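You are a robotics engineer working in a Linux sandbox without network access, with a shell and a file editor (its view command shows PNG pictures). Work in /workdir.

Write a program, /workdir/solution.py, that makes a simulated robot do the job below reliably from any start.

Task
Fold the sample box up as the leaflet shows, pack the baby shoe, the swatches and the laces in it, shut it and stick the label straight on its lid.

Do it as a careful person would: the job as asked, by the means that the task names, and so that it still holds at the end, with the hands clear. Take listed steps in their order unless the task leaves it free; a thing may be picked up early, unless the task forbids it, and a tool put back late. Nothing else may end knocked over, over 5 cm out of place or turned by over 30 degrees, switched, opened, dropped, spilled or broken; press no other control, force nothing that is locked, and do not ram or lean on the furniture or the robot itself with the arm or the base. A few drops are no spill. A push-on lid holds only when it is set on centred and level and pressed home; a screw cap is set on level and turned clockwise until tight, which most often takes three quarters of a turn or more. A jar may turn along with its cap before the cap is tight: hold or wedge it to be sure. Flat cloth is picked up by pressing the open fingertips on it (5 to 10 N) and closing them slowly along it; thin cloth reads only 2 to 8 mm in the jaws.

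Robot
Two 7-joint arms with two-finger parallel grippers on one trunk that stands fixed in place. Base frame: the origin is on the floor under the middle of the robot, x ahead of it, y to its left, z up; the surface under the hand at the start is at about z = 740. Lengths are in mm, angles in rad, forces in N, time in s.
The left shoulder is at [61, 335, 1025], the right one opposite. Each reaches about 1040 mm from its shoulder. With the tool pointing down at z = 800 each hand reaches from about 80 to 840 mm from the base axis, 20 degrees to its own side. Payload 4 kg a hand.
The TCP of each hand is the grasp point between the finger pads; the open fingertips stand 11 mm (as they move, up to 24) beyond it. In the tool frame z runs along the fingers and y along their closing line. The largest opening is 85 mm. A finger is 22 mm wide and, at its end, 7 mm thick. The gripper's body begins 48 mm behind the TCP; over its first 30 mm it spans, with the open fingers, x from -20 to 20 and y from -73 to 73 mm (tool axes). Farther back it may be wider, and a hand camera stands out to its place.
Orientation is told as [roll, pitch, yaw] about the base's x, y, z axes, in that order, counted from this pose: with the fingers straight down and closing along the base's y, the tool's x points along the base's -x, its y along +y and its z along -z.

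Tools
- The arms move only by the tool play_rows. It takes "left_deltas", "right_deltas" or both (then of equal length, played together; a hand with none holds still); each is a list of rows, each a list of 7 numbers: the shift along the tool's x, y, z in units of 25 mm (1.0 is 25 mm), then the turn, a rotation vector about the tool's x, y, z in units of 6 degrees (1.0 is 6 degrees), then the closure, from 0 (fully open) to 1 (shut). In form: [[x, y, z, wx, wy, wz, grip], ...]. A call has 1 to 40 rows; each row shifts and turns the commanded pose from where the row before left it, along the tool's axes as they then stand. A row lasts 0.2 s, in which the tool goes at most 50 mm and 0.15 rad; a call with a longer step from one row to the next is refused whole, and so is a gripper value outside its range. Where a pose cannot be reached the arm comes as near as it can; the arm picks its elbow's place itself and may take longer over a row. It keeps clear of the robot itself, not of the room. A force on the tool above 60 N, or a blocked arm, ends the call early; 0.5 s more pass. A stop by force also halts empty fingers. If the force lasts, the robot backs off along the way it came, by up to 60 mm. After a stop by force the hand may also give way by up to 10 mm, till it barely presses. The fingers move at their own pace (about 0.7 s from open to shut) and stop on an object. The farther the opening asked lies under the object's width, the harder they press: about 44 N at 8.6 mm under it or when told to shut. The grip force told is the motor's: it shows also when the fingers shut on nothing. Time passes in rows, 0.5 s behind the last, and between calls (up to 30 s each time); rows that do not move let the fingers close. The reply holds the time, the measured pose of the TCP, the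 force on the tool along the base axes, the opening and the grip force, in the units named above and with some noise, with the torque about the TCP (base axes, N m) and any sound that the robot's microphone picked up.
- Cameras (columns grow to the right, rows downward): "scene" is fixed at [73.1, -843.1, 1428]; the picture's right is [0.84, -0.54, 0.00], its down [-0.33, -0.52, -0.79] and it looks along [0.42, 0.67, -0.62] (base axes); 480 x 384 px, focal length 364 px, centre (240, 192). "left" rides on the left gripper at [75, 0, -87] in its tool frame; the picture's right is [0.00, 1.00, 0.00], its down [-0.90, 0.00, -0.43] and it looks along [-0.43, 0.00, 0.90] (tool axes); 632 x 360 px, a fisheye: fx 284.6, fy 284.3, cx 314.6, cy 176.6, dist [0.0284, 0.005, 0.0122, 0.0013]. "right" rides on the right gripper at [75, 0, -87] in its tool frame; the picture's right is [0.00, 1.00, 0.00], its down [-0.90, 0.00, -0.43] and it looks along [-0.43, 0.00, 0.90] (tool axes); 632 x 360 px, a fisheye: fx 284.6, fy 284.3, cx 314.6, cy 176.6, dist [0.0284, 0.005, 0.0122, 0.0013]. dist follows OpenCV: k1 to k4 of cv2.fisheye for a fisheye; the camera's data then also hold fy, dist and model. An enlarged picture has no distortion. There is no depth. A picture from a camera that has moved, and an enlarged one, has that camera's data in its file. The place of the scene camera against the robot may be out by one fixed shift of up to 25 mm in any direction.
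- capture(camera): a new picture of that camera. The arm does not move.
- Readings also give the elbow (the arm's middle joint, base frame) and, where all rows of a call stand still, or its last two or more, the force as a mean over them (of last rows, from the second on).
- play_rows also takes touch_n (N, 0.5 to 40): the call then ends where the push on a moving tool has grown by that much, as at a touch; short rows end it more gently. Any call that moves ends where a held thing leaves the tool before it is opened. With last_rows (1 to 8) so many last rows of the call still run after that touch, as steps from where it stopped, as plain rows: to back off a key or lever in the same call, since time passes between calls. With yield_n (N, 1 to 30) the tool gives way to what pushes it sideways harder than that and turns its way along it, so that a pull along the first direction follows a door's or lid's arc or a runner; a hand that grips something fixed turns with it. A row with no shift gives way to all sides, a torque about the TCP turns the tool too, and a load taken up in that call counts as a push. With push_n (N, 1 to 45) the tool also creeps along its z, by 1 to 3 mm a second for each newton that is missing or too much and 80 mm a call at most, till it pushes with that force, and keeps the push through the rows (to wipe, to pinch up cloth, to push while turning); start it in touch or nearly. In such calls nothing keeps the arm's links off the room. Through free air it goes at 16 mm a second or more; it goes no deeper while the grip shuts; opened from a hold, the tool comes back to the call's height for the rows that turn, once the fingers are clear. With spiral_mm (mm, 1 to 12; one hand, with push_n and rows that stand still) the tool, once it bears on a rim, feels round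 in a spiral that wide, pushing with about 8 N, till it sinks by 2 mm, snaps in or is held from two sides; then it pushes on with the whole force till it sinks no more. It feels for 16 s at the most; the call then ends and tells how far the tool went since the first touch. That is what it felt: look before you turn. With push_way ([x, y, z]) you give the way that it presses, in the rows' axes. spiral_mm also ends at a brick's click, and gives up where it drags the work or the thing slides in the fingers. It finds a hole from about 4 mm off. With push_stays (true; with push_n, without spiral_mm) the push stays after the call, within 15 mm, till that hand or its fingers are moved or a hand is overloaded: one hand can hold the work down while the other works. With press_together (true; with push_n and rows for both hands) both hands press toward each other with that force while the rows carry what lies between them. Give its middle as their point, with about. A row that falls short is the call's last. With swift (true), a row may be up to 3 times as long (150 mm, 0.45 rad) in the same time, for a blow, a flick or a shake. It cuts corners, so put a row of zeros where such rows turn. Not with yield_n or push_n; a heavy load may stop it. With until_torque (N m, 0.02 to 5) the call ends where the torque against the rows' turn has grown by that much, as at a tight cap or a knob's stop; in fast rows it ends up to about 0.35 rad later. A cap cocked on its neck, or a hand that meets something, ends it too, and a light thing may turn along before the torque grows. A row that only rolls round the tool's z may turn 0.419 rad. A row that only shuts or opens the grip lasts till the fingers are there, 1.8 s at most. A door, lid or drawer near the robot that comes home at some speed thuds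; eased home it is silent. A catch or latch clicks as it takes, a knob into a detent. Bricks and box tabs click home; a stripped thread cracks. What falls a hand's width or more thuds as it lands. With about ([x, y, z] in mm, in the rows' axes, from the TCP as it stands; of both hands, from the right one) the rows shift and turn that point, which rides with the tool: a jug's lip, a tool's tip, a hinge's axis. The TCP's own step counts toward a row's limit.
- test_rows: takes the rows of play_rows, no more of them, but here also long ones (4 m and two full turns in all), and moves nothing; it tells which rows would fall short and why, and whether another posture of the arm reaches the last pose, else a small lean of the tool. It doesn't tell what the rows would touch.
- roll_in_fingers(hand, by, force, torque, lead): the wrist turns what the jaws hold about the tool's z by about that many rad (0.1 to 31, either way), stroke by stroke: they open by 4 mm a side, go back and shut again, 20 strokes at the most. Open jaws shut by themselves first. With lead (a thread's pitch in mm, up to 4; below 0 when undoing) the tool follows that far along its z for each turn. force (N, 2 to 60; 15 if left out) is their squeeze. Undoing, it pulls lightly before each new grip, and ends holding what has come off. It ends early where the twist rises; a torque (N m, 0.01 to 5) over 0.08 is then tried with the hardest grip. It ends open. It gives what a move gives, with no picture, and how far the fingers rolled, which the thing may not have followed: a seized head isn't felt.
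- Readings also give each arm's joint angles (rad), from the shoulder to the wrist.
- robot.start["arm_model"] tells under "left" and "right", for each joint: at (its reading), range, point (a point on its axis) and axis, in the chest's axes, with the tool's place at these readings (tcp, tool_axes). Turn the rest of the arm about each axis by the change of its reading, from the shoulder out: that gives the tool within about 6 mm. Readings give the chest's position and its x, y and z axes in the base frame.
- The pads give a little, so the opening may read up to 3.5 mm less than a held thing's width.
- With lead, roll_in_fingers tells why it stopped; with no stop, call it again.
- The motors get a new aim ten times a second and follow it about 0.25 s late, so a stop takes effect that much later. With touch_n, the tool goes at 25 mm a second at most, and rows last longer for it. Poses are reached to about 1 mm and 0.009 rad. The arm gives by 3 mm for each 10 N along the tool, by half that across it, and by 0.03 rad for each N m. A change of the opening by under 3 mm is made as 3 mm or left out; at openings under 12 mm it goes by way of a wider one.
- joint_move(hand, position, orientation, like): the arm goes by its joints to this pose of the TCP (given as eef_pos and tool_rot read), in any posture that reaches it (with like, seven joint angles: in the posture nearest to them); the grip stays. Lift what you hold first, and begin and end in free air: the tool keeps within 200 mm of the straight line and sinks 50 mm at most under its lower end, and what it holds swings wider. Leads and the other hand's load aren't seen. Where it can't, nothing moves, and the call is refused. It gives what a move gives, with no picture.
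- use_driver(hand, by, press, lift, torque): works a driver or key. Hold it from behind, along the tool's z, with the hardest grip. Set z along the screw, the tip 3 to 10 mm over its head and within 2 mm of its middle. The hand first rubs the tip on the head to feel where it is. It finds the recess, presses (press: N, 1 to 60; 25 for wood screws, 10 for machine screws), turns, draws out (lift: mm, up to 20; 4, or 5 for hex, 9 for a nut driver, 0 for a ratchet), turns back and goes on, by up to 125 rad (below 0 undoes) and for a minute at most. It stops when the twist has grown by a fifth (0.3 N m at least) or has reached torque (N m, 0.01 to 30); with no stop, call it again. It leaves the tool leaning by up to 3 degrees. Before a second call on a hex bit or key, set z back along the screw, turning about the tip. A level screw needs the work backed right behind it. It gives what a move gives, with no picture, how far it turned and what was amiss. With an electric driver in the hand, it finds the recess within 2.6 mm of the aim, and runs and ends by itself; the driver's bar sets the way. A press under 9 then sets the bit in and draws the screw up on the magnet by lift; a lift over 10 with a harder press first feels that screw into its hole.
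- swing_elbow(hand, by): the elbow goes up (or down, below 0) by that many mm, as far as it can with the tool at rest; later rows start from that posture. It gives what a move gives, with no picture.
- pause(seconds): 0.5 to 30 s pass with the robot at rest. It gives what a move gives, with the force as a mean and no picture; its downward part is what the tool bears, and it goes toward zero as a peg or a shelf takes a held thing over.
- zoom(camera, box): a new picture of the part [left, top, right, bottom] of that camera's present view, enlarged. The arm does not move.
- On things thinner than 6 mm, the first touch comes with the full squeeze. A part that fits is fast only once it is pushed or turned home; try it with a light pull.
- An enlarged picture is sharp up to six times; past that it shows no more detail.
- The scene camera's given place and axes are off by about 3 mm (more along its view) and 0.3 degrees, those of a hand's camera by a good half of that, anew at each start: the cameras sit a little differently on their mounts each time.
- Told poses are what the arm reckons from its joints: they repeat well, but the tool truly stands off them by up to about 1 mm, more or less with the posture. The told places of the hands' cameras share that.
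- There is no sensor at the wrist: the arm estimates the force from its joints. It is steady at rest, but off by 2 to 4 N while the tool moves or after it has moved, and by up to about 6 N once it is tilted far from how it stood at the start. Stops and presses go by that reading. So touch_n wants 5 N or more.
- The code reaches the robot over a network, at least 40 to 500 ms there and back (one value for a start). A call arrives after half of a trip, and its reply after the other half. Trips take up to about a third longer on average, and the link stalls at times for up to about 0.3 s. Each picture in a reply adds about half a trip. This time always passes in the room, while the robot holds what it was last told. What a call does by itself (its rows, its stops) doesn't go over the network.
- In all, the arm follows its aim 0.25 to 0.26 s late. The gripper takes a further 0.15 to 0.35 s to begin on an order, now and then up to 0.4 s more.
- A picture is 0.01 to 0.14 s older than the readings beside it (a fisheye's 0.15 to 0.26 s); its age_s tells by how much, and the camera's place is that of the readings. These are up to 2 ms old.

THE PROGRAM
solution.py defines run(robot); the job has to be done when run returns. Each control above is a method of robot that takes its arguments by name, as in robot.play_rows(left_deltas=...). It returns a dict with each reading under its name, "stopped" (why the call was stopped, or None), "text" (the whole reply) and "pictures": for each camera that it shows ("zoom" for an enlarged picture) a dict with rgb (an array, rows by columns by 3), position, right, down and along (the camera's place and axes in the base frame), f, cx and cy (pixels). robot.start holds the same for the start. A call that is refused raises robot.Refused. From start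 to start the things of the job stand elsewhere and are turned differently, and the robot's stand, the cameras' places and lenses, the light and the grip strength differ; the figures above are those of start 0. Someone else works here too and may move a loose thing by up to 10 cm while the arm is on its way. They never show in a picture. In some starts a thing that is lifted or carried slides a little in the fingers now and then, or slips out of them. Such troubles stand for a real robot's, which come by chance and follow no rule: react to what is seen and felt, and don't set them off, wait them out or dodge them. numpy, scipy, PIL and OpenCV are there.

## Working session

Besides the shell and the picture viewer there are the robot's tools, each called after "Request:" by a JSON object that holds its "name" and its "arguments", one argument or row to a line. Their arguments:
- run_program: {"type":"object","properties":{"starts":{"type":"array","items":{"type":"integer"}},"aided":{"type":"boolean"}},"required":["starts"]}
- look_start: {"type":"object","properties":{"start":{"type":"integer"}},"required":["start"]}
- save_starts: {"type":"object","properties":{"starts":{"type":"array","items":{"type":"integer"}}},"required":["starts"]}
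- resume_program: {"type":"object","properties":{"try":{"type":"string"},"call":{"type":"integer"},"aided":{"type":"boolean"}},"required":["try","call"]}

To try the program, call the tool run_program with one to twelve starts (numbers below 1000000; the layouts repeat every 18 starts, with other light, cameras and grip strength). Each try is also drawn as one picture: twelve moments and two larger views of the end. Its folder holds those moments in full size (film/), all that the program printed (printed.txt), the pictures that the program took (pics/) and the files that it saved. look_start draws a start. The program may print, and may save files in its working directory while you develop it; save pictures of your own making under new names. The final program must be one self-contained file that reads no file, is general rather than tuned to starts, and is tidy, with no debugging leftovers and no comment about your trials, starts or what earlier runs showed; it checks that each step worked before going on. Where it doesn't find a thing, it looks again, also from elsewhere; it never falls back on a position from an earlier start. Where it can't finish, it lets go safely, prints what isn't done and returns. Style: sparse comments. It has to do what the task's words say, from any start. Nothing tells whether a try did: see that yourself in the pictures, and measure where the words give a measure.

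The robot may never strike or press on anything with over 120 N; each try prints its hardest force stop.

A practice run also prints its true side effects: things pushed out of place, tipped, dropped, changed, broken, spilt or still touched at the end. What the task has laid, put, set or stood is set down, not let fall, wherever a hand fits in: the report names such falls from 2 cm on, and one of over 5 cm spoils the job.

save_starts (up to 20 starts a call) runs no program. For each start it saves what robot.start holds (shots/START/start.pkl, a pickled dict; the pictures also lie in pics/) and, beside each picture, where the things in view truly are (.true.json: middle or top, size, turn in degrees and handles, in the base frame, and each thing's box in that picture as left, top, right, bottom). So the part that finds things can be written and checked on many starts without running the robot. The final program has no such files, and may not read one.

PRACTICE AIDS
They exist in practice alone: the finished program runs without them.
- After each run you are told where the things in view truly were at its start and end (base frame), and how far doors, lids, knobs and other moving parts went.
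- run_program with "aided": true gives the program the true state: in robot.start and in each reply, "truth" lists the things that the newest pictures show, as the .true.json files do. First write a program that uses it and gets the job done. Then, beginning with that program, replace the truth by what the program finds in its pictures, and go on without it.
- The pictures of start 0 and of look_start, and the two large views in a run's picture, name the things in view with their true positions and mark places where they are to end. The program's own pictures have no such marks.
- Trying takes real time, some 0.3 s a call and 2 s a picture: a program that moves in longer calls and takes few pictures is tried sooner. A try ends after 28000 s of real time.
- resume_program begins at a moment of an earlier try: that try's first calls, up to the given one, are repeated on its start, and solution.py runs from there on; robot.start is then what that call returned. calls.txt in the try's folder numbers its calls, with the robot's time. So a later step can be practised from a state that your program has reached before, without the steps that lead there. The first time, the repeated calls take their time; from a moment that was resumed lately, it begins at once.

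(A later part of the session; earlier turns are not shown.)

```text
truly, parts that move: sample box right back ear turns from 90 (shut) to 0 (open) degrees: 0 at the start, 0 to 172 on the way, 89.6 at the end; sample box right outer wall turns from 90 (shut) to 0 (open) degrees: 0 at the start, -1.8 to 90.4 on the way, 89.7 at the end; sample box right wall top turns from 90 (shut) to 0 (open) degrees: 0 at the start, -0.4 to 80.8 on the way, 78.6 at the end; sample box right lid wing turns from 90 (shut) to 0 (open) degrees: 0 at the start, -1.5 to 172 on the way, 101.9 at the end; sample box right inner wall turns from 90 (shut) to 0 (open) degrees: 0 at the start, 0 to 134.6 on the way, 100.7 at the end; sample box back wall turns from 90 (shut) to 0 (open) degrees: 0 at the start, -1.6 to 131.6 on the way, 90.9 at the end; sample box lid turns from 90 (shut) to 0 (open) degrees: -0 at the start, -46.8 to 91.3 on the way, 91.2 at the end; sample box left inner wall turns from 90 (shut) to 0 (open) degrees: 0 at the start, 0 to 134.3 on the way, 94.2 at the end

start 302: the program ran to its end; ended at 672 s after 297 calls; force stops 0; side effects: none; picture: runs/059_start302/film.png
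truly, at the start (base frame, mm): sample box middle [499.0, 31.0, 741.0], turned -87.0 degrees; baby shoe middle [430.0, -272.0, 762.0], turned 92.0 degrees; sample box inside top [503.0, 31.0, 743.0], turned -87.0 degrees; swatches middle [657.0, -300.0, 748.0], turned 6.0 degrees; laces middle [415.0, 345.0, 749.0], turned -164.0 degrees; label middle [535.0, 404.0, 815.0], turned -80.0 degrees; label feeder middle [571.0, 410.0, 777.0], turned -80.0 degrees; sample box left inner wall middle [487.0, 232.0, 741.0], turned to 0.0 degrees (shut 90.0, open 0.0); sample box left wall top middle [489.0, 195.0, 741.0], turned to 0.0 degrees (shut 90.0, open 0.0); sample box right inner wall middle [511.0, -171.0, 741.0], turned to 0.0 degrees (shut 90.0, open 0.0); sample box right wall top middle [509.0, -134.0, 741.0], turned to 0.0 degrees (shut 90.0, open 0.0); sample box right outer wall middle [506.0, -97.0, 741.0], turned to 0.0 degrees (shut 90.0, open 0.0); sample box left outer wall middle [491.0, 158.0, 741.0], turned to 0.0 degrees (shut 90.0, open 0.0); sample box left back ear middle [588.0, 155.0, 741.0], turned to 0.0 degrees (shut 90.0, open 0.0); sample box right front ear middle [409.0, -94.0, 741.0], turned to -0.0 degrees (shut 90.0, open 0.0); sample box right back ear middle [602.0, -82.0, 741.0], turned to 0.0 degrees (shut 90.0, open 0.0)
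truly, at the end (base frame, mm): label middle [500.0, 23.0, 809.0], turned -89.0 degrees; label feeder middle [571.0, 410.0, 777.0], turned -80.0 degrees; football boot middle [533.0, -408.0, 775.0], turned 90.0 degrees; sample box left wall top middle [494.0, 134.0, 810.0], turned to 82.9 degrees (shut 90.0, open 0.0); sample box left outer wall middle [494.0, 137.0, 776.0], turned to 89.6 degrees (shut 90.0, open 0.0); sample box left inner wall middle [494.0, 130.0, 777.0], turned to 96.4 degrees (shut 90.0, open 0.0); sample box left lid wing middle [495.0, 120.0, 782.0], turned to 103.2 degrees (shut 90.0, open 0.0); sample box right wall top middle [496.0, -47.0, 810.0], turned to 76.9 degrees (shut 90.0, open 0.0); sample box lid middle [496.0, 44.0, 807.0], turned to 91.2 degrees (shut 90.0, open 0.0); sample box right outer wall middle [497.0, -50.0, 776.0], turned to 89.7 degrees (shut 90.0, open 0.0); sample box right inner wall middle [496.0, -43.0, 778.0], turned to 102.4 degrees (shut 90.0, open 0.0); leaflet middle [839.0, -325.0, 873.0], turned -90.0 degrees; sample box back wall middle [559.0, 44.0, 776.0], turned to 91.0 degrees (shut 90.0, open 0.0); shoe jack middle [575.0, -649.0, 793.0], turned -180.0 degrees; sample box front wall middle [431.0, 43.0, 775.0], turned to 89.4 degrees (shut 90.0, open 0.0)
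truly, parts that move: sample box left inner wall turns from 90 (shut) to 0 (open) degrees: 0 at the start, 0 to 135.2 on the way, 96.4 at the end; sample box left wall top turns from 90 (shut) to 0 (open) degrees: 0 at the start, 0 to 83.7 on the way, 82.9 at the end; sample box right inner wall turns from 90 (shut) to 0 (open) degrees: 0 at the start, 0 to 132.9 on the way, 102.4 at the end; sample box right wall top turns from 90 (shut) to 0 (open) degrees: 0 at the start, -0.7 to 80.5 on the way, 76.9 at the end; sample box right outer wall turns from 90 (shut) to 0 (open) degrees: 0 at the start, -2.1 to 90.4 on the way, 89.7 at the end; sample box left outer wall turns from 90 (shut) to 0 (open) degrees: 0 at the start, -0.1 to 90.4 on the way, 89.6 at the end; sample box left back ear turns from 90 (shut) to 0 (open) degrees: 0 at the start, 0 to 172 on the way, 89.6 at the end; sample box right front ear turns from 90 (shut) to 0 (open) degrees: -0 at the start, -12.9 to 168.7 on the way, 89.6 at the end

start 316: the program ran to its end; ended at 596 s after 300 calls; force stops 0; side effects: none; picture: runs/059_start316/film.png
truly, at the start (base frame, mm): sample box middle [495.0, 68.0, 741.0], turned -116.0 degrees; baby shoe middle [697.0, -179.0, 762.0], turned 101.0 degrees; sample box inside top [498.0, 67.0, 743.0], turned -116.0 degrees; swatches middle [521.0, -162.0, 748.0], turned 102.0 degrees; laces middle [463.0, 332.0, 749.0], turned -10.0 degrees; label middle [657.0, 386.0, 815.0], turned -115.0 degrees; sample box left front ear middle [459.0, 217.0, 741.0], turned to -0.0 degrees (shut 90.0, open 0.0); sample box left wall top middle [567.0, 217.0, 741.0], turned to 0.0 degrees (shut 90.0, open 0.0); sample box left outer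 wall middle [550.0, 183.0, 741.0], turned to 0.0 degrees (shut 90.0, open 0.0); sample box right inner wall middle [407.0, -113.0, 741.0], turned to 0.0 degrees (shut 90.0, open 0.0); sample box left inner wall middle [582.0, 250.0, 741.0], turned to 0.0 degrees (shut 90.0, open 0.0); sample box right wall top middle [423.0, -80.0, 741.0], turned to 0.0 degrees (shut 90.0, open 0.0); sample box right outer wall middle [439.0, -46.0, 741.0], turned to 0.0 degrees (shut 90.0, open 0.0); sample box right back ear middle [530.0, -80.0, 741.0], turned to 0.0 degrees (shut 90.0, open 0.0); sample box front wall middle [407.0, 111.0, 741.0], turned to 0.0 degrees (shut 90.0, open 0.0); sample box left back ear middle [634.0, 133.0, 741.0], turned to 0.0 degrees (shut 90.0, open 0.0)
truly, at the end (base frame, mm): label middle [536.0, 95.0, 809.0], turned -102.0 degrees; sample box left wall top middle [554.0, 204.0, 810.0], turned to 80.1 degrees (shut 90.0, open 0.0); football boot middle [583.0, -408.0, 775.0], turned 90.0 degrees; sample box left outer wall middle [555.0, 207.0, 776.0], turned to 89.7 degrees (shut 90.0, open 0.0); sample box left inner wall middle [553.0, 200.0, 777.0], turned to 99.2 degrees (shut 90.0, open 0.0); sample box left lid wing middle [551.0, 190.0, 782.0], turned to 103.2 degrees (shut 90.0, open 0.0); label feeder middle [690.0, 370.0, 777.0], turned -115.0 degrees; sample box lid middle [536.0, 116.0, 807.0], turned to 91.1 degrees (shut 90.0, open 0.0); sample box front wall middle [472.0, 129.0, 775.0], turned to 89.3 degrees (shut 90.0, open 0.0); sample box tuck flap middle [475.0, 129.0, 774.0], turned to 88.6 degrees (shut 90.0, open 0.0); sample box back wall middle [597.0, 103.0, 776.0], turned to 91.1 degrees (shut 90.0, open 0.0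); sample box right wall top middle [517.0, 28.0, 810.0], turned to 85.1 degrees (shut 90.0, open 0.0); sample box right inner wall middle [517.0, 31.0, 777.0], turned to 94.3 degrees (shut 90.0, open 0.0); shoe jack middle [625.0, -649.0, 793.0], turned -180.0 degrees; sample box right outer wall middle [516.0, 24.0, 776.0], turned to 89.6 degrees (shut 90.0, open 0.0); leaflet middle [881.0, -314.0, 873.0], turned -90.0 degrees
truly, parts that move: sample box left front ear turns from 90 (shut) to 0 (open) degrees: -0 at the start, -0 to 169.4 on the way, 89.6 at the end; sample box left wall top turns from 90 (shut) to 0 (open) degrees: 0 at the start, 0 to 81.6 on the way, 80.1 at the end; sample box left outer wall turns from 90 (shut) to 0 (open) degrees: 0 at the start, -0.1 to 90.4 on the way, 89.7 at the end; sample box right inner wall turns from 90 (shut) to 0 (open) degrees: 0 at the start, 0 to 131 on the way, 94.3 at the end; sample box left inner wall turns from 90 (shut) to 0 (open) degrees: 0 at the start, 0 to 135.7 on the way, 99.2 at the end; sample box right wall top turns from 90 (shut) to 0 (open) degrees: 0 at the start, 0 to 87.9 on the way, 85.1 at the end; sample box right outer wall turns from 90 (shut) to 0 (open) degrees: 0 at the start, -1.9 to 90.4 on the way, 89.6 at the end; sample box right back ear turns from 90 (shut) to 0 (open) degrees: 0 at the start, 0 to 172 on the way, 89.6 at the end

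start 393: the program ran to its end; ended at 605 s after 298 calls; force stops 0; side effects: none; picture: runs/059_start393/film.png
truly, at the start (base frame, mm): sample box middle [467.0, 13.0, 741.0], turned -80.0 degrees; baby shoe middle [415.0, -290.0, 762.0], turned -107.0 degrees; sample box inside top [471.0, 13.0, 743.0], turned -80.0 degrees; swatches middle [553.0, -281.0, 748.0], turned 145.0 degrees; laces middle [466.0, 315.0, 749.0], turned 51.0 degrees; label middle [586.0, 327.0, 815.0], turned -86.0 degrees; sample box right inner wall middle [502.0, -186.0, 741.0], turned to 0.0 degrees (shut 90.0, open 0.0); sample box right wall top middle [495.0, -150.0, 741.0], turned to 0.0 degrees (shut 90.0, open 0.0); sample box right outer wall middle [489.0, -113.0, 741.0], turned to 0.0 degrees (shut 90.0, open 0.0); sample box left inner wall middle [432.0, 211.0, 741.0], turned to 0.0 degrees (shut 90.0, open 0.0); sample box left wall top middle [438.0, 175.0, 741.0], turned to 0.0 degrees (shut 90.0, open 0.0); sample box right front ear middle [392.0, -121.0, 741.0], turned to -0.0 degrees (shut 90.0, open 0.0); sample box left back ear middle [542.0, 146.0, 741.0], turned to 0.0 degrees (shut 90.0, open 0.0); label feeder middle [623.0, 330.0, 777.0], turned -86.0 degrees; sample box left outer wall middle [445.0, 138.0, 741.0], turned to 0.0 degrees (shut 90.0, open 0.0); sample box right back ear middle [583.0, -88.0, 741.0], turned to 0.0 degrees (shut 90.0, open 0.0)
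truly, at the end (base frame, mm): label middle [498.0, -11.0, 809.0], turned -89.0 degrees; label feeder middle [623.0, 330.0, 777.0], turned -86.0 degrees; football boot middle [483.0, -458.0, 775.0], turned 90.0 degrees; sample box left wall top middle [492.0, 99.0, 810.0], turned to 86.0 degrees (shut 90.0, open 0.0); leaflet middle [776.0, -361.0, 873.0], turned -91.0 degrees; sample box right wall top middle [494.0, -81.0, 810.0], turned to 84.3 degrees (shut 90.0, open 0.0); sample box left outer wall middle [492.0, 103.0, 776.0], turned to 89.6 degrees (shut 90.0, open 0.0); sample box left inner wall middle [492.0, 96.0, 776.0], turned to 93.4 degrees (shut 90.0, open 0.0); sample box left lid wing middle [492.0, 85.0, 782.0], turned to 103.2 degrees (shut 90.0, open 0.0); sample box right outer wall middle [494.0, -84.0, 776.0], turned to 89.6 degrees (shut 90.0, open 0.0); sample box right inner wall middle [494.0, -77.0, 777.0], turned to 95.1 degrees (shut 90.0, open 0.0); sample box lid middle [493.0, 9.0, 807.0], turned to 91.1 degrees (shut 90.0, open 0.0); sample box back wall middle [556.0, 10.0, 776.0], turned to 91.0 degrees (shut 90.0, open 0.0); sample box front wall middle [429.0, 8.0, 775.0], turned to 89.4 degrees (shut 90.0, open 0.0); shoe jack middle [525.0, -699.0, 793.0], turned 180.0 degrees
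truly, parts that move: sample box right inner wall turns from 90 (shut) to 0 (open) degrees: 0 at the start, 0 to 133.4 on the way, 95.1 at the end; sample box right wall top turns from 90 (shut) to 0 (open) degrees: 0 at the start, -0.3 to 87.3 on the way, 84.3 at the end; sample box right outer wall turns from 90 (shut) to 0 (open) degrees: 0 at the start, -2 to 90.4 on the way, 89.6 at the end; sample box left inner wall turns from 90 (shut) to 0 (open) degrees: 0 at the start, 0 to 135.9 on the way, 93.4 at the end; sample box left wall top turns from 90 (shut) to 0 (open) degrees: 0 at the start, 0 to 88.6 on the way, 86 at the end; sample box right front ear turns from 90 (shut) to 0 (open) degrees: -0 at the start, -11.7 to 168.3 on the way, 89.6 at the end; sample box left back ear turns from 90 (shut) to 0 (open) degrees: 0 at the start, 0 to 171.7 on the way, 89.6 at the end; sample box left outer wall turns from 90 (shut) to 0 (open) degrees: 0 at the start, -0.1 to 90.4 on the way, 89.6 at the end

start 365: the program ran to its end; ended at 619 s after 292 calls; force stops 0; side effects: none; picture: runs/059_start365/film.png
truly, at the start (base frame, mm): sample box middle [510.0, 13.0, 741.0], turned -109.0 degrees; baby shoe middle [479.0, -330.0, 762.0], turned 98.0 degrees; sample box inside top [514.0, 12.0, 743.0], turned -109.0 degrees; swatches middle [622.0, -310.0, 748.0], turned -54.0 degrees; laces middle [457.0, 311.0, 749.0], turned 53.0 degrees; label middle [546.0, 346.0, 815.0], turned -74.0 degrees; sample box right inner wall middle [444.0, -177.0, 741.0], turned to 0.0 degrees (shut 90.0, open 0.0); sample box right wall top middle [456.0, -143.0, 741.0], turned to 0.0 degrees (shut 90.0, open 0.0); sample box right back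 ear middle [562.0, -131.0, 741.0], turned to 0.0 degrees (shut 90.0, open 0.0); sample box right outer wall middle [468.0, -107.0, 741.0], turned to 0.0 degrees (shut 90.0, open 0.0); sample box right lid wing middle [659.0, -153.0, 741.0], turned to 0.0 degrees (shut 90.0, open 0.0); sample box left front ear middle [458.0, 157.0, 741.0], turned to -0.0 degrees (shut 90.0, open 0.0); sample box left inner wall middle [577.0, 203.0, 741.0], turned to 0.0 degrees (shut 90.0, open 0.0); label feeder middle [581.0, 356.0, 777.0], turned -74.0 degrees; sample box left wall top middle [565.0, 169.0, 741.0], turned to 0.0 degrees (shut 90.0, open 0.0); sample box left outer wall middle [552.0, 133.0, 741.0], turned to 0.0 degrees (shut 90.0, open 0.0)
truly, at the end (base frame, mm): label middle [512.0, -26.0, 809.0], turned -89.0 degrees; label feeder middle [581.0, 356.0, 777.0], turned -74.0 degrees; football boot middle [583.0, -458.0, 775.0], turned 90.0 degrees; sample box right wall top middle [510.0, -93.0, 810.0], turned to 84.6 degrees (shut 90.0, open 0.0); sample box left wall top middle [509.0, 88.0, 810.0], turned to 85.1 degrees (shut 90.0, open 0.0); sample box right outer wall middle [510.0, -96.0, 776.0], turned to 89.6 degrees (shut 90.0, open 0.0); sample box right inner wall middle [510.0, -89.0, 777.0], turned to 94.8 degrees (shut 90.0, open 0.0); sample box left outer wall middle [509.0, 91.0, 776.0], turned to 89.6 degrees (shut 90.0, open 0.0); sample box right lid wing middle [510.0, -79.0, 782.0], turned to 101.9 degrees (shut 90.0, open 0.0); sample box left inner wall middle [509.0, 84.0, 777.0], turned to 94.3 degrees (shut 90.0, open 0.0); sample box left lid wing middle [509.0, 74.0, 782.0], turned to 103.2 degrees (shut 90.0, open 0.0); sample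 box lid middle [510.0, -3.0, 807.0], turned to 91.1 degrees (shut 90.0, open 0.0); sample box front wall middle [445.0, -3.0, 775.0], turned to 89.3 degrees (shut 90.0, open 0.0); sample box back wall middle [573.0, -2.0, 776.0], turned to 91.1 degrees (shut 90.0, open 0.0); leaflet middle [889.0, -375.0, 873.0], turned -90.0 degrees; shoe jack middle [625.0, -699.0, 793.0], turned -180.0 degrees
truly, parts that move: sample box right inner wall turns from 90 (shut) to 0 (open) degrees: 0 at the start, 0 to 134.2 on the way, 94.8 at the end; sample box right wall top turns from 90 (shut) to 0 (open) degrees: 0 at the start, -0.3 to 87.1 on the way, 84.6 at the end; sample box right back ear turns from 90 (shut) to 0 (open) degrees: 0 at the start, 0 to 172 on the way, 89.6 at the end; sample box right outer wall turns from 90 (shut) to 0 (open) degrees: 0 at the start, -2 to 90.4 on the way, 89.6 at the end; sample box right lid wing turns from 90 (shut) to 0 (open) degrees: 0 at the start, -1.4 to 172 on the way, 101.9 at the end; sample box left front ear turns from 90 (shut) to 0 (open) degrees: -0 at the start, -0 to 170.2 on the way, 89.6 at the end; sample box left inner wall turns from 90 (shut) to 0 (open) degrees: 0 at the start, 0 to 133.2 on the way, 94.3 at the end; sample box left wall top turns from 90 (shut) to 0 (open) degrees: 0 at the start, 0 to 87 on the way, 85.1 at the end

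start 381: the program ran to its end; ended at 692 s after 310 calls; force stops 0; side effects: none; picture: runs/059_start381/film.png
truly, at the start (base frame, mm): sample box middle [384.0, -5.0, 741.0], turned -86.0 degrees; baby shoe middle [252.0, -309.0, 762.0], turned 159.0 degrees; sample box inside top [388.0, -5.0, 743.0], turned -86.0 degrees; swatches middle [540.0, -271.0, 748.0], turned 115.0 degrees; laces middle [423.0, 364.0, 749.0], turned 156.0 degrees; label middle [555.0, 222.0, 815.0], turned -67.0 degrees; label feeder middle [589.0, 236.0, 777.0], turned -67.0 degrees; sample box left back ear middle [474.0, 120.0, 741.0], turned to 0.0 degrees (shut 90.0, open 0.0); sample box left lid wing middle [573.0, 114.0, 741.0], turned to 0.0 degrees (shut 90.0, open 0.0); sample box left inner wall middle [372.0, 196.0, 741.0], turned to 0.0 degrees (shut 90.0, open 0.0); sample box left wall top middle [374.0, 160.0, 741.0], turned to 0.0 degrees (shut 90.0, open 0.0); sample box left outer wall middle [377.0, 122.0, 741.0], turned to 0.0 degrees (shut 90.0, open 0.0); sample box back wall middle [482.0, 1.0, 741.0], turned to -0.0 degrees (shut 90.0, open 0.0); sample box lid middle [579.0, 7.0, 741.0], turned to -0.0 degrees (shut 90.0, open 0.0); sample box right inner wall middle [397.0, -206.0, 741.0], turned to 0.0 degrees (shut 90.0, open 0.0); sample box right wall top middle [395.0, -169.0, 741.0], turned to 0.0 degrees (shut 90.0, open 0.0)
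truly, at the end (base frame, mm): label middle [393.0, -40.0, 809.0], turned -107.0 degrees; label feeder middle [589.0, 236.0, 777.0], turned -67.0 degrees; football boot middle [433.0, -458.0, 775.0], turned 90.0 degrees; leaflet middle [748.0, -372.0, 873.0], turned -89.0 degrees; sample box right wall top middle [369.0, -104.0, 810.0], turned to 85.4 degrees (shut 90.0, open 0.0); sample box left wall top middle [422.0, 69.0, 810.0], turned to 81.0 degrees (shut 90.0, open 0.0); sample box right outer wall middle [368.0, -107.0, 776.0], turned to 89.6 degrees (shut 90.0, open 0.0); sample box right inner wall middle [370.0, -100.0, 777.0], turned to 94.0 degrees (shut 90.0, open 0.0); sample box right lid wing middle [373.0, -91.0, 782.0], turned to 102.2 degrees (shut 90.0, open 0.0); sample box left outer wall middle [423.0, 72.0, 776.0], turned to 89.7 degrees (shut 90.0, open 0.0); sample box left inner wall middle [421.0, 65.0, 777.0], turned to 98.3 degrees (shut 90.0, open 0.0); sample box back wall middle [456.0, -36.0, 776.0], turned to 91.0 degrees (shut 90.0, open 0.0); sample box lid middle [396.0, -18.0, 807.0], turned to 91.1 degrees (shut 90.0, open 0.0); shoe jack middle [475.0, -699.0, 793.0], turned -180.0 degrees; sample box front wall middle [334.0, 1.0, 775.0], turned to 89.4 degrees (shut 90.0, open 0.0)
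truly, parts that move: sample box left back ear turns from 90 (shut) to 0 (open) degrees: 0 at the start, 0 to 171.9 on the way, 89.6 at the end; sample box left lid wing turns from 90 (shut) to 0 (open) degrees: 0 at the start, -1.5 to 172 on the way, 103.2 at the end; sample box left inner wall turns from 90 (shut) to 0 (open) degrees: 0 at the start, 0 to 133.9 on the way, 98.3 at the end; sample box left wall top turns from 90 (shut) to 0 (open) degrees: 0 at the start, 0 to 81.7 on the way, 81 at the end; sample box left outer wall turns from 90 (shut) to 0 (open) degrees: 0 at the start, -0.1 to 90.4 on the way, 89.7 at the end; sample box back wall turns from 90 (shut) to 0 (open) degrees: -0 at the start, -0.7 to 131.7 on the way, 91 at the end; sample box lid turns from 90 (shut) to 0 (open) degrees: -0 at the start, -47.9 to 91.2 on the way, 91.1 at the end; sample box right inner wall turns from 90 (shut) to 0 (open) degrees: 0 at the start, 0 to 133 on the way, 94 at the end

start 373: the program ran to its end; ended at 35 s after 18 calls; force stops 1, the hardest at 60 N; side effects: none; picture: runs/059_start373/film.png
truly, at the start (base frame, mm): sample box middle [376.0, -65.0, 741.0], turned -94.0 degrees; baby shoe middle [333.0, -393.0, 762.0], turned 62.0 degrees; sample box inside top [380.0, -65.0, 743.0], turned -94.0 degrees; swatches middle [458.0, -433.0, 748.0], turned 109.0 degrees; laces middle [290.0, 190.0, 749.0], turned 91.0 degrees; label middle [482.0, 255.0, 815.0], turned -123.0 degrees; leaflet middle [739.0, -459.0, 873.0], turned -90.0 degrees; football boot middle [433.0, -558.0, 775.0], turned 90.0 degrees; sample box left back ear middle [481.0, 46.0, 741.0], turned to 0.0 degrees (shut 90.0, open 0.0); sample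 box left wall top middle [388.0, 99.0, 741.0], turned to 0.0 degrees (shut 90.0, open 0.0); sample box left outer wall middle [385.0, 62.0, 741.0], turned to 0.0 degrees (shut 90.0, open 0.0); label feeder middle [513.0, 234.0, 777.0], turned -123.0 degrees; sample box left inner wall middle [391.0, 136.0, 741.0], turned to 0.0 degrees (shut 90.0, open 0.0); sample box left lid wing middle [579.0, 27.0, 741.0], turned to 0.0 degrees (shut 90.0, open 0.0); sample box right lid wing middle [562.0, -187.0, 741.0], turned to 0.0 degrees (shut 90.0, open 0.0); sample box back wall middle [474.0, -72.0, 741.0], turned to -0.0 degrees (shut 90.0, open 0.0)
truly, at the end (base frame, mm): sample box middle [376.0, -63.0, 742.0], turned -94.0 degrees; baby shoe middle [333.0, -393.0, 762.0], turned 62.0 degrees; sample box inside top [380.0, -63.0, 743.0], turned -94.0 degrees; swatches middle [458.0, -433.0, 748.0], turned 109.0 degrees; laces middle [290.0, 190.0, 749.0], turned 91.0 degrees; label middle [482.0, 255.0, 815.0], turned -123.0 degrees; sample box front wall middle [278.0, -55.0, 742.0], turned to 0.1 degrees (shut 90.0, open 0.0); sample box back wall middle [474.0, -70.0, 742.0], turned to -0.0 degrees (shut 90.0, open 0.0); sample box right front ear middle [270.0, -174.0, 742.0], turned to 0.0 degrees (shut 90.0, open 0.0); sample box left outer wall middle [385.0, 64.0, 742.0], turned to 0.0 degrees (shut 90.0, open 0.0); sample box left back ear middle [481.0, 48.0, 742.0], turned to 0.0 degrees (shut 90.0, open 0.0); sample box right outer wall middle [366.0, -190.0, 742.0], turned to 0.1 degrees (shut 90.0, open 0.0); sample box right back ear middle [463.0, -189.0, 742.0], turned to 0.0 degrees (shut 90.0, open 0.0); sample box left wall top middle [388.0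, 102.0, 742.0], turned to 0.0 degrees (shut 90.0, open 0.0); sample box left front ear middle [288.0, 63.0, 742.0], turned to 0.0 degrees (shut 90.0, open 0.0); sample box lid middle [570.0, -78.0, 742.0], turned to -0.0 degrees (shut 90.0, open 0.0)
truly, parts that move: sample box left back ear turns from 90 (shut) to 0 (open) degrees: 0 at the start, 0 to 0 on the way, 0 at the end; sample box left wall top turns from 90 (shut) to 0 (open) degrees: 0 at the start, 0 to 0 on the way, 0 at the end; sample box left outer wall turns from 90 (shut) to 0 (open) degrees: 0 at the start, 0 to 0 on the way, 0 at the end; sample box left inner wall turns from 90 (shut) to 0 (open) degrees: 0 at the start, 0 to 0 on the way, 0 at the end; sample box left lid wing turns from 90 (shut) to 0 (open) degrees: 0 at the start, 0 to 0 on the way, 0 at the end; sample box right lid wing turns from 90 (shut) to 0 (open) degrees: 0 at the start, 0 to 0 on the way, 0 at the end; sample box back wall turns from 90 (shut) to 0 (open) degrees: -0 at the start, -0 to -0 on the way, -0 at the end; sample box right back ear turns from 90 (shut) to 0 (open) degrees: 0 at the start, 0 to 0 on the way, 0 at the end
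Stopped: stopped in row 5 (right hand): the force on the tool passed its limit at 60 N (the readings are from after the stop); the commanded pose is now the measured one. Not done: folding the box, packing the baby shoe, packing the swatches, packing the laces, shutting the box, labelling it.

start 301: the program ran to its end; ended at 628 s after 291 calls; force stops 0; side effects: none; picture: runs/059_start301/film.png
truly, at the start (base frame, mm): sample box middle [376.0, -65.0, 741.0], turned -94.0 degrees; baby shoe middle [333.0, -393.0, 762.0], turned 62.0 degrees; sample box inside top [380.0, -65.0, 743.0], turned -94.0 degrees; swatches middle [458.0, -433.0, 748.0], turned 109.0 degrees; laces middle [290.0, 190.0, 749.0], turned 91.0 degrees; label middle [482.0, 254.0, 815.0], turned -123.0 degrees; label feeder middle [513.0, 234.0, 777.0], turned -123.0 degrees; sample box left back ear middle [481.0, 46.0, 741.0], turned to 0.0 degrees (shut 90.0, open 0.0); sample box left lid wing middle [579.0, 27.0, 741.0], turned to 0.0 degrees (shut 90.0, open 0.0); sample box left wall top middle [388.0, 99.0, 741.0], turned to 0.0 degrees (shut 90.0, open 0.0); sample box left inner wall middle [391.0, 136.0, 741.0], turned to 0.0 degrees (shut 90.0, open 0.0); sample box left outer wall middle [385.0, 62.0, 741.0], turned to 0.0 degrees (shut 90.0, open 0.0); leaflet middle [738.0, -459.0, 873.0], turned -90.0 degrees; sample box lid middle [570.0, -80.0, 741.0], turned to -0.0 degrees (shut 90.0, open 0.0); sample box back wall middle [474.0, -73.0, 741.0], turned to -0.0 degrees (shut 90.0, open 0.0); sample box tuck flap middle [662.0, -87.0, 741.0], turned to -0.0 degrees (shut 90.0, open 0.0)
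truly, at the end (base frame, mm): sample box inside top [469.0, -88.0, 743.0], turned -92.0 degrees; label middle [470.0, -111.0, 809.0], turned -92.0 degrees; label feeder middle [513.0, 234.0, 777.0], turned -123.0 degrees; sample box right wall top middle [462.0, -178.0, 810.0], turned to 86.1 degrees (shut 90.0, open 0.0); sample box right outer wall middle [462.0, -181.0, 776.0], turned to 89.6 degrees (shut 90.0, open 0.0); sample box right lid wing middle [463.0, -165.0, 782.0], turned to 101.7 degrees (shut 90.0, open 0.0); leaflet middle [738.0, -459.0, 873.0], turned -90.0 degrees; sample box lid middle [466.0, -88.0, 807.0], turned to 91.1 degrees (shut 90.0, open 0.0); football boot middle [433.0, -558.0, 775.0], turned 90.0 degrees; sample box back wall middle [529.0, -91.0, 776.0], turned to 91.0 degrees (shut 90.0, open 0.0); sample box tuck flap middle [404.0, -85.0, 774.0], turned to 88.5 degrees (shut 90.0, open 0.0); sample box front wall middle [401.0, -85.0, 775.0], turned to 89.3 degrees (shut 90.0, open 0.0); sample box left wall top middle [469.0, 2.0, 810.0], turned to 82.3 degrees (shut 90.0, open 0.0); sample box left lid wing middle [469.0, -12.0, 782.0], turned to 103.2 degrees (shut 90.0, open 0.0); sample box left inner wall middle [469.0, -2.0, 777.0], turned to 97.0 degrees (shut 90.0, open 0.0); sample box left outer wall middle [469.0, 5.0, 776.0], turned to 89.6 degrees (shut 90.0, open 0.0)
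truly, parts that move: sample box left back ear turns from 90 (shut) to 0 (open) degrees: 0 at the start, 0 to 172 on the way, 89.6 at the end; sample box left lid wing turns from 90 (shut) to 0 (open) degrees: 0 at the start, -1.4 to 172 on the way, 103.2 at the end; sample box left wall top turns from 90 (shut) to 0 (open) degrees: 0 at the start, 0 to 82.8 on the way, 82.3 at the end; sample box left inner wall turns from 90 (shut) to 0 (open) degrees: 0 at the start, -0.1 to 134.6 on the way, 97 at the end; sample box left outer wall turns from 90 (shut) to 0 (open) degrees: 0 at the start, -0.1 to 90.4 on the way, 89.6 at the end; sample box lid turns from 90 (shut) to 0 (open) degrees: -0 at the start, -47.7 to 91.2 on the way, 91.1 at the end; sample box back wall turns from 90 (shut) to 0 (open) degrees: -0 at the start, -0.7 to 131.2 on the way, 91 at the end; sample box tuck flap turns from 90 (shut) to 0 (open) degrees: -0 at the start, -0 to 113.5 on the way, 88.5 at the end

start 328: the program ran to its end; ended at 644 s after 289 calls; force stops 0; side effects: none; picture: runs/059_start328/film.png
truly, at the start (base frame, mm): sample box middle [404.0, -1.0, 741.0], turned -58.0 degrees; baby shoe middle [358.0, -312.0, 762.0], turned -43.0 degrees; sample box inside top [407.0, 1.0, 743.0], turned -58.0 degrees; swatches middle [500.0, -305.0, 748.0], turned -75.0 degrees; laces middle [352.0, 358.0, 749.0], turned 72.0 degrees; label middle [502.0, 319.0, 815.0], turned -71.0 degrees; sample box right inner wall middle [510.0, -172.0, 741.0], turned to 0.0 degrees (shut 90.0, open 0.0); sample box right wall top middle [491.0, -141.0, 741.0], turned to 0.0 degrees (shut 90.0, open 0.0); sample box right outer wall middle [471.0, -109.0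, 741.0], turned to 0.0 degrees (shut 90.0, open 0.0); sample box right front ear middle [384.0, -153.0, 741.0], turned to -0.0 degrees (shut 90.0, open 0.0); label feeder middle [537.0, 331.0, 777.0], turned -71.0 degrees; sample box left lid wing middle [514.0, 193.0, 741.0], turned to 0.0 degrees (shut 90.0, open 0.0); sample box right back ear middle [549.0, -51.0, 741.0], turned to 0.0 degrees (shut 90.0, open 0.0); sample box left back ear middle [424.0, 151.0, 741.0], turned to 0.0 degrees (shut 90.0, open 0.0); sample box lid middle [569.0, 101.0, 741.0], turned to -0.0 degrees (shut 90.0, open 0.0); leaflet middle [734.0, -362.0, 873.0], turned -92.0 degrees
truly, at the end (base frame, mm): label middle [480.0, -42.0, 809.0], turned -89.0 degrees; label feeder middle [537.0, 331.0, 777.0], turned -71.0 degrees; football boot middle [433.0, -458.0, 775.0], turned 90.0 degrees; leaflet middle [734.0, -362.0, 873.0], turned -92.0 degrees; sample box right wall top middle [475.0, -109.0, 810.0], turned to 79.8 degrees (shut 90.0, open 0.0); sample box right outer wall middle [475.0, -113.0, 776.0], turned to 89.7 degrees (shut 90.0, open 0.0); sample box right inner wall middle [475.0, -106.0, 777.0], turned to 99.5 degrees (shut 90.0, open 0.0); sample box left wall top middle [472.0, 71.0, 810.0], turned to 80.9 degrees (shut 90.0, open 0.0); sample box left outer wall middle [472.0, 74.0, 776.0], turned to 89.7 degrees (shut 90.0, open 0.0); sample box left inner wall middle [472.0, 67.0, 777.0], turned to 98.4 degrees (shut 90.0, open 0.0); sample box left lid wing middle [473.0, 57.0, 782.0], turned to 103.2 degrees (shut 90.0, open 0.0); sample box lid middle [474.0, -19.0, 807.0], turned to 91.1 degrees (shut 90.0, open 0.0); sample box back wall middle [537.0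, -18.0, 776.0], turned to 91.0 degrees (shut 90.0, open 0.0); sample box front wall middle [409.0, -20.0, 775.0], turned to 89.4 degrees (shut 90.0, open 0.0); shoe jack middle [475.0, -699.0, 793.0], turned 180.0 degrees
truly, parts that move: sample box right inner wall turns from 90 (shut) to 0 (open) degrees: 0 at the start, 0 to 131.7 on the way, 99.5 at the end; sample box right wall top turns from 90 (shut) to 0 (open) degrees: 0 at the start, -0.3 to 81.9 on the way, 79.8 at the end; sample box right outer wall turns from 90 (shut) to 0 (open) degrees: 0 at the start, -1.9 to 90.4 on the way, 89.7 at the end; sample box right front ear turns from 90 (shut) to 0 (open) degrees: -0 at the start, -11 to 168.9 on the way, 89.6 at the end; sample box left lid wing turns from 90 (shut) to 0 (open) degrees: 0 at the start, -1.5 to 172 on the way, 103.2 at the end; sample box right back ear turns from 90 (shut) to 0 (open) degrees: 0 at the start, 0 to 172 on the way, 89.6 at the end; sample box left back ear turns from 90 (shut) to 0 (open) degrees: 0 at the start, 0 to 172 on the way, 89.6 at the end; sample box lid turns from 90 (shut) to 0 (open) degrees: -0 at the start, -47.4 to 91.3 on the way, 91.1 at the end

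start 350: the program ran to its end; ended at 655 s after 287 calls; force stops 0; side effects: none; picture: runs/059_start350/film.png
truly, at the start (base frame, mm): sample box middle [387.0, -6.0, 741.0], turned -94.0 degrees; baby shoe middle [378.0, -318.0, 762.0], turned -71.0 degrees; sample box inside top [391.0, -6.0, 743.0], turned -94.0 degrees; swatches middle [501.0, -303.0, 748.0], turned -14.0 degrees; laces middle [342.0, 334.0, 749.0], turned 126.0 degrees; label middle [545.0, 301.0, 815.0], turned -74.0 degrees; sample box right back ear middle [475.0, -131.0, 741.0], turned to 0.0 degrees (shut 90.0, open 0.0); sample box right inner wall middle [373.0, -207.0, 741.0], turned to 0.0 degrees (shut 90.0, open 0.0); sample box right wall top middle [376.0, -170.0, 741.0], turned to 0.0 degrees (shut 90.0, open 0.0); sample box right lid wing middle [574.0, -127.0, 741.0], turned to 0.0 degrees (shut 90.0, open 0.0); sample box right outer wall middle [378.0, -133.0, 741.0], turned to 0.0 degrees (shut 90.0, open 0.0); label feeder middle [581.0, 311.0, 777.0], turned -74.0 degrees; football boot middle [483.0, -458.0, 775.0], turned 90.0 degrees; sample box left inner wall middle [401.0, 195.0, 741.0], turned to 0.0 degrees (shut 90.0, open 0.0); sample box left back ear middle [492.0, 106.0, 741.0], turned to 0.0 degrees (shut 90.0, open 0.0); leaflet middle [742.0, -367.0, 873.0], turned -91.0 degrees
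truly, at the end (base frame, mm): label middle [511.0, -41.0, 809.0], turned -89.0 degrees; label feeder middle [581.0, 311.0, 777.0], turned -74.0 degrees; football boot middle [483.0, -458.0, 775.0], turned 90.0 degrees; leaflet middle [742.0, -367.0, 873.0], turned -91.0 degrees; sample box right wall top middle [509.0, -110.0, 810.0], turned to 78.5 degrees (shut 90.0, open 0.0); sample box right outer wall middle [509.0, -113.0, 776.0], turned to 89.7 degrees (shut 90.0, open 0.0); sample box right inner wall middle [509.0, -106.0, 777.0], turned to 100.8 degrees (shut 90.0, open 0.0); sample box left wall top middle [507.0, 70.0, 810.0], turned to 76.5 degrees (shut 90.0, open 0.0); sample box left outer wall middle [507.0, 74.0, 776.0], turned to 89.7 degrees (shut 90.0, open 0.0); sample box left inner wall middle [507.0, 67.0, 778.0], turned to 102.7 degrees (shut 90.0, open 0.0); sample box lid middle [508.0, -20.0, 807.0], turned to 91.1 degrees (shut 90.0, open 0.0); sample box front wall middle [444.0, -21.0, 775.0], turned to 89.4 degrees (shut 90.0, open 0.0); sample box back wall middle [571.0, -19.0, 776.0], turned to 91.0 degrees (shut 90.0, open 0.0); shoe jack middle [525.0, -699.0, 793.0], turned -180.0 degrees
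truly, parts that move: sample box right back ear turns from 90 (shut) to 0 (open) degrees: 0 at the start, 0 to 172 on the way, 89.6 at the end; sample box right inner wall turns from 90 (shut) to 0 (open) degrees: 0 at the start, 0 to 133.2 on the way, 100.8 at the end; sample box right wall top turns from 90 (shut) to 0 (open) degrees: 0 at the start, 0 to 81.4 on the way, 78.5 at the end; sample box right lid wing turns from 90 (shut) to 0 (open) degrees: 0 at the start, -1.4 to 172 on the way, 101.3 at the end; sample box right outer wall turns from 90 (shut) to 0 (open) degrees: 0 at the start, -1.9 to 90.5 on the way, 89.7 at the end; sample box left inner wall turns from 90 (shut) to 0 (open) degrees: 0 at the start, -0.1 to 134.8 on the way, 102.7 at the end; sample box left back ear turns from 90 (shut) to 0 (open) degrees: 0 at the start, 0 to 172 on the way, 89.6 at the end; sample box left wall top turns from 90 (shut) to 0 (open) degrees: 0 at the start, -0.1 to 82.3 on the way, 76.5 at the end
```

```bash
cd /workdir; dev/sum.sh 059 2>/dev/null; cut -c1-220 runs/059_start373/log.txt; cat runs/059_start373/calls.txt | tail -8; awk '/^ajar/{f=1} f' runs/059_start209/log.txt | cut -c1-200
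```

```text
190(10) pressed*5 gripped*4 set[25.5, 4.6, 14.4] clk22 out[0, 0] ajar0.00 label(1,-19,1.5) laid1.6 
       !! t413 stopped in row 17 (left hand): the held thing left the tool
209(11) pressed*5 set[29.0, 12.8, 16.7] clk22 out[0, 0] ajar0.00 label(0,-20,0.2) laid-0.1 
301(13) pressed*6 set[26.1, 1.8, 16.4] clk22 out[0, 0] ajar0.00 label(3,-22,0.2) laid0.0 
302(14) pressed*6 set[25.0, 8.5, 15.1] clk22 out[0, 0] ajar0.00 label(2,-20,0.2) laid0.0 
316(10) pressed*5 laid*2 set[23.9, 2.0, 15.9] clk22 out[0, 0] ajar0.00 label(3,-20,0.0) laid0.4 
328(4) pressed*5 set[27.3, 3.7, 18.1] clk22 out[0, 0] ajar0.00 label(3,-22,-0.4) laid0.3 
350(8) pressed*5 set[31.2, 1.9, 17.0] clk22 out[0, 0] ajar0.00 label(1,-21,0.4) laid-0.2 
365(5) pressed*5 set[22.5, 1.1, 29.0] clk22 out[0, 0] ajar0.00 label(-1,-21,1.1) laid0.4 
369(9) pressed*5 set[25.9, 8.3, 20.3] clk22 out[0, 0] ajar0.00 label(1,-20,1.0) laid0.0 
373(13) push*0 pinched*0 lid t*0 hem*0 pressed*0 outside*0 gripped*0 wing flat*0 tuck*0 shut*0 pinch *0 laid*0 set[] clk out[] ajar Stopped: stopped in row 5 (right hand): the force on the tool passed its limit at 60 N (the readings are from after the stop); the commanded pose is now the measured one. Not done: folding the box, pa
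       !! t30 stopped in row 5 (right hand): the force on the tool passed its limit at 60 N (the readings are from after the stop)
381(3) pressed*6 missed*1 set[29.9, 13.0, 15.7] clk22 out[0, 0] ajar0.00 label(2,-21,-0.2) laid0.0 
393(15) pressed*5 set[28.7, 1.6, 16.0] clk22 out[0, 0] ajar0.00 label(3,-20,-0.2) laid-0.8 
   spot blank 0.83 (380.0,-65.0,-6.0) T(376,-65,-4)
   spot blank 0.84 (375.0,-65.0,-6.0) T(376,-65,-4)
   spot baby shoe 0.96 (341.0,-378.3,152.0) T(333,-393,152)
   spot swatches 0.82 (488.7,-422.4,18.0) T(458,-433,-161)
   spot laces 0.71 (292.0,191.0,90.0) T(290,190,91)
   spot boot 0.80 (417.0,-551.0,0.0) T(433,-558,-180)
   spot label 0.84 (482.2,250.6,-34.0) T(482,255,-33)
   survey 6 228.00 (376.2,-65.4,-4.3) [0.8, -1.7, -3.0, 0.1, 0.0, -0.2] [2.1, 0.2, -1.3, -0.0, 0.0, -0.1] 
   place 2.24 440.00 -120.00 6 14.32 285.22 550.06 
   blank (376.3,-65.2,-4.2) 123 96 T(376,-65,-4)
 !! t30 stopped in row 5 (right hand): the force on the tool passed its limit at 60 N (the readings are from after the stop); the commanded pose is now the measured one
11 24.7 s capture
12 24.9 s capture
13 26.6 s play_rows
14 28.1 s play_rows
15 29.5 s play_rows
16 30.4 s play_rows
17 32.0 s play_rows
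18 34.5 s play_rows
ajar 0.00 t631 box-0,1,0/0
   spot label 0.66 (416.4,302.4,20.0) T(416,304,19)
pinch 80 t653 l[-40.8 37.9 75.4] d[-1 0 -0] f[-4 3 2] e-17 j-60,77,4|-58,84,106 box-55,-339,-17/0
peeled t659 l[-41.0 35.9 90.9] d[-1 -0 0] f[0 2 -1] e-34 j-53,56,9|-64,72,106 box-55,-339,-17/0
up t662 l[-42.3 37.8 185.1] d[0 0 0] f[-1 3 -2] e-15 j-60,59,4|-56,88,99 box-55,-339,-17/0
   spot shape 1.0 0.85 (479.9,-57.7,1.3) T(476,-36,2)
laid t675 l[-41.6 32.7 93.3] d[-1 -0 1] f[-1 1 -0] e113 j-7,55,-24|-112,48,82 box-6,21,0/0
   spot shape 0.4 0.66 (475.1,-38.0,1.3) T(475,-37,1)
box t695 box-0,1,-0/0
   spot shape 0.7 0.81 (476.0,-58.0,1.1) T(475,-37,1)
   spot shape 0.4 0.65 (474.9,-38.1,1.4) T(475,-37,1)
box t726 box0,1,-0/0
   spot shape 0.7 0.86 (475.6,-57.7,1.6) T(475,-37,1)
   label (475.6,-57.7,1.6) (474.9,-38.1,1.4) T(478,-58,1)
```

```bash
cd /workdir; ls; wc -l src/*.py solution.py; ls runs | tail -15
```

```text
__pycache__
dev
pics
runs
shots
solution.py
src
src_048
start0
tmp
   353 src/a_core.py
   261 src/b_see.py
   115 src/c_plan.py
   298 src/d_fold.py
   280 src/e_pack.py
   140 src/f_label.py
    66 src/z_dbg.py
  1513 solution.py
  3026 total
050_start190
053_start190
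058_start345
059_start190
059_start209
059_start301
059_start302
059_start316
059_start328
059_start350
059_start365
059_start369
059_start373
059_start381
059_start393
```

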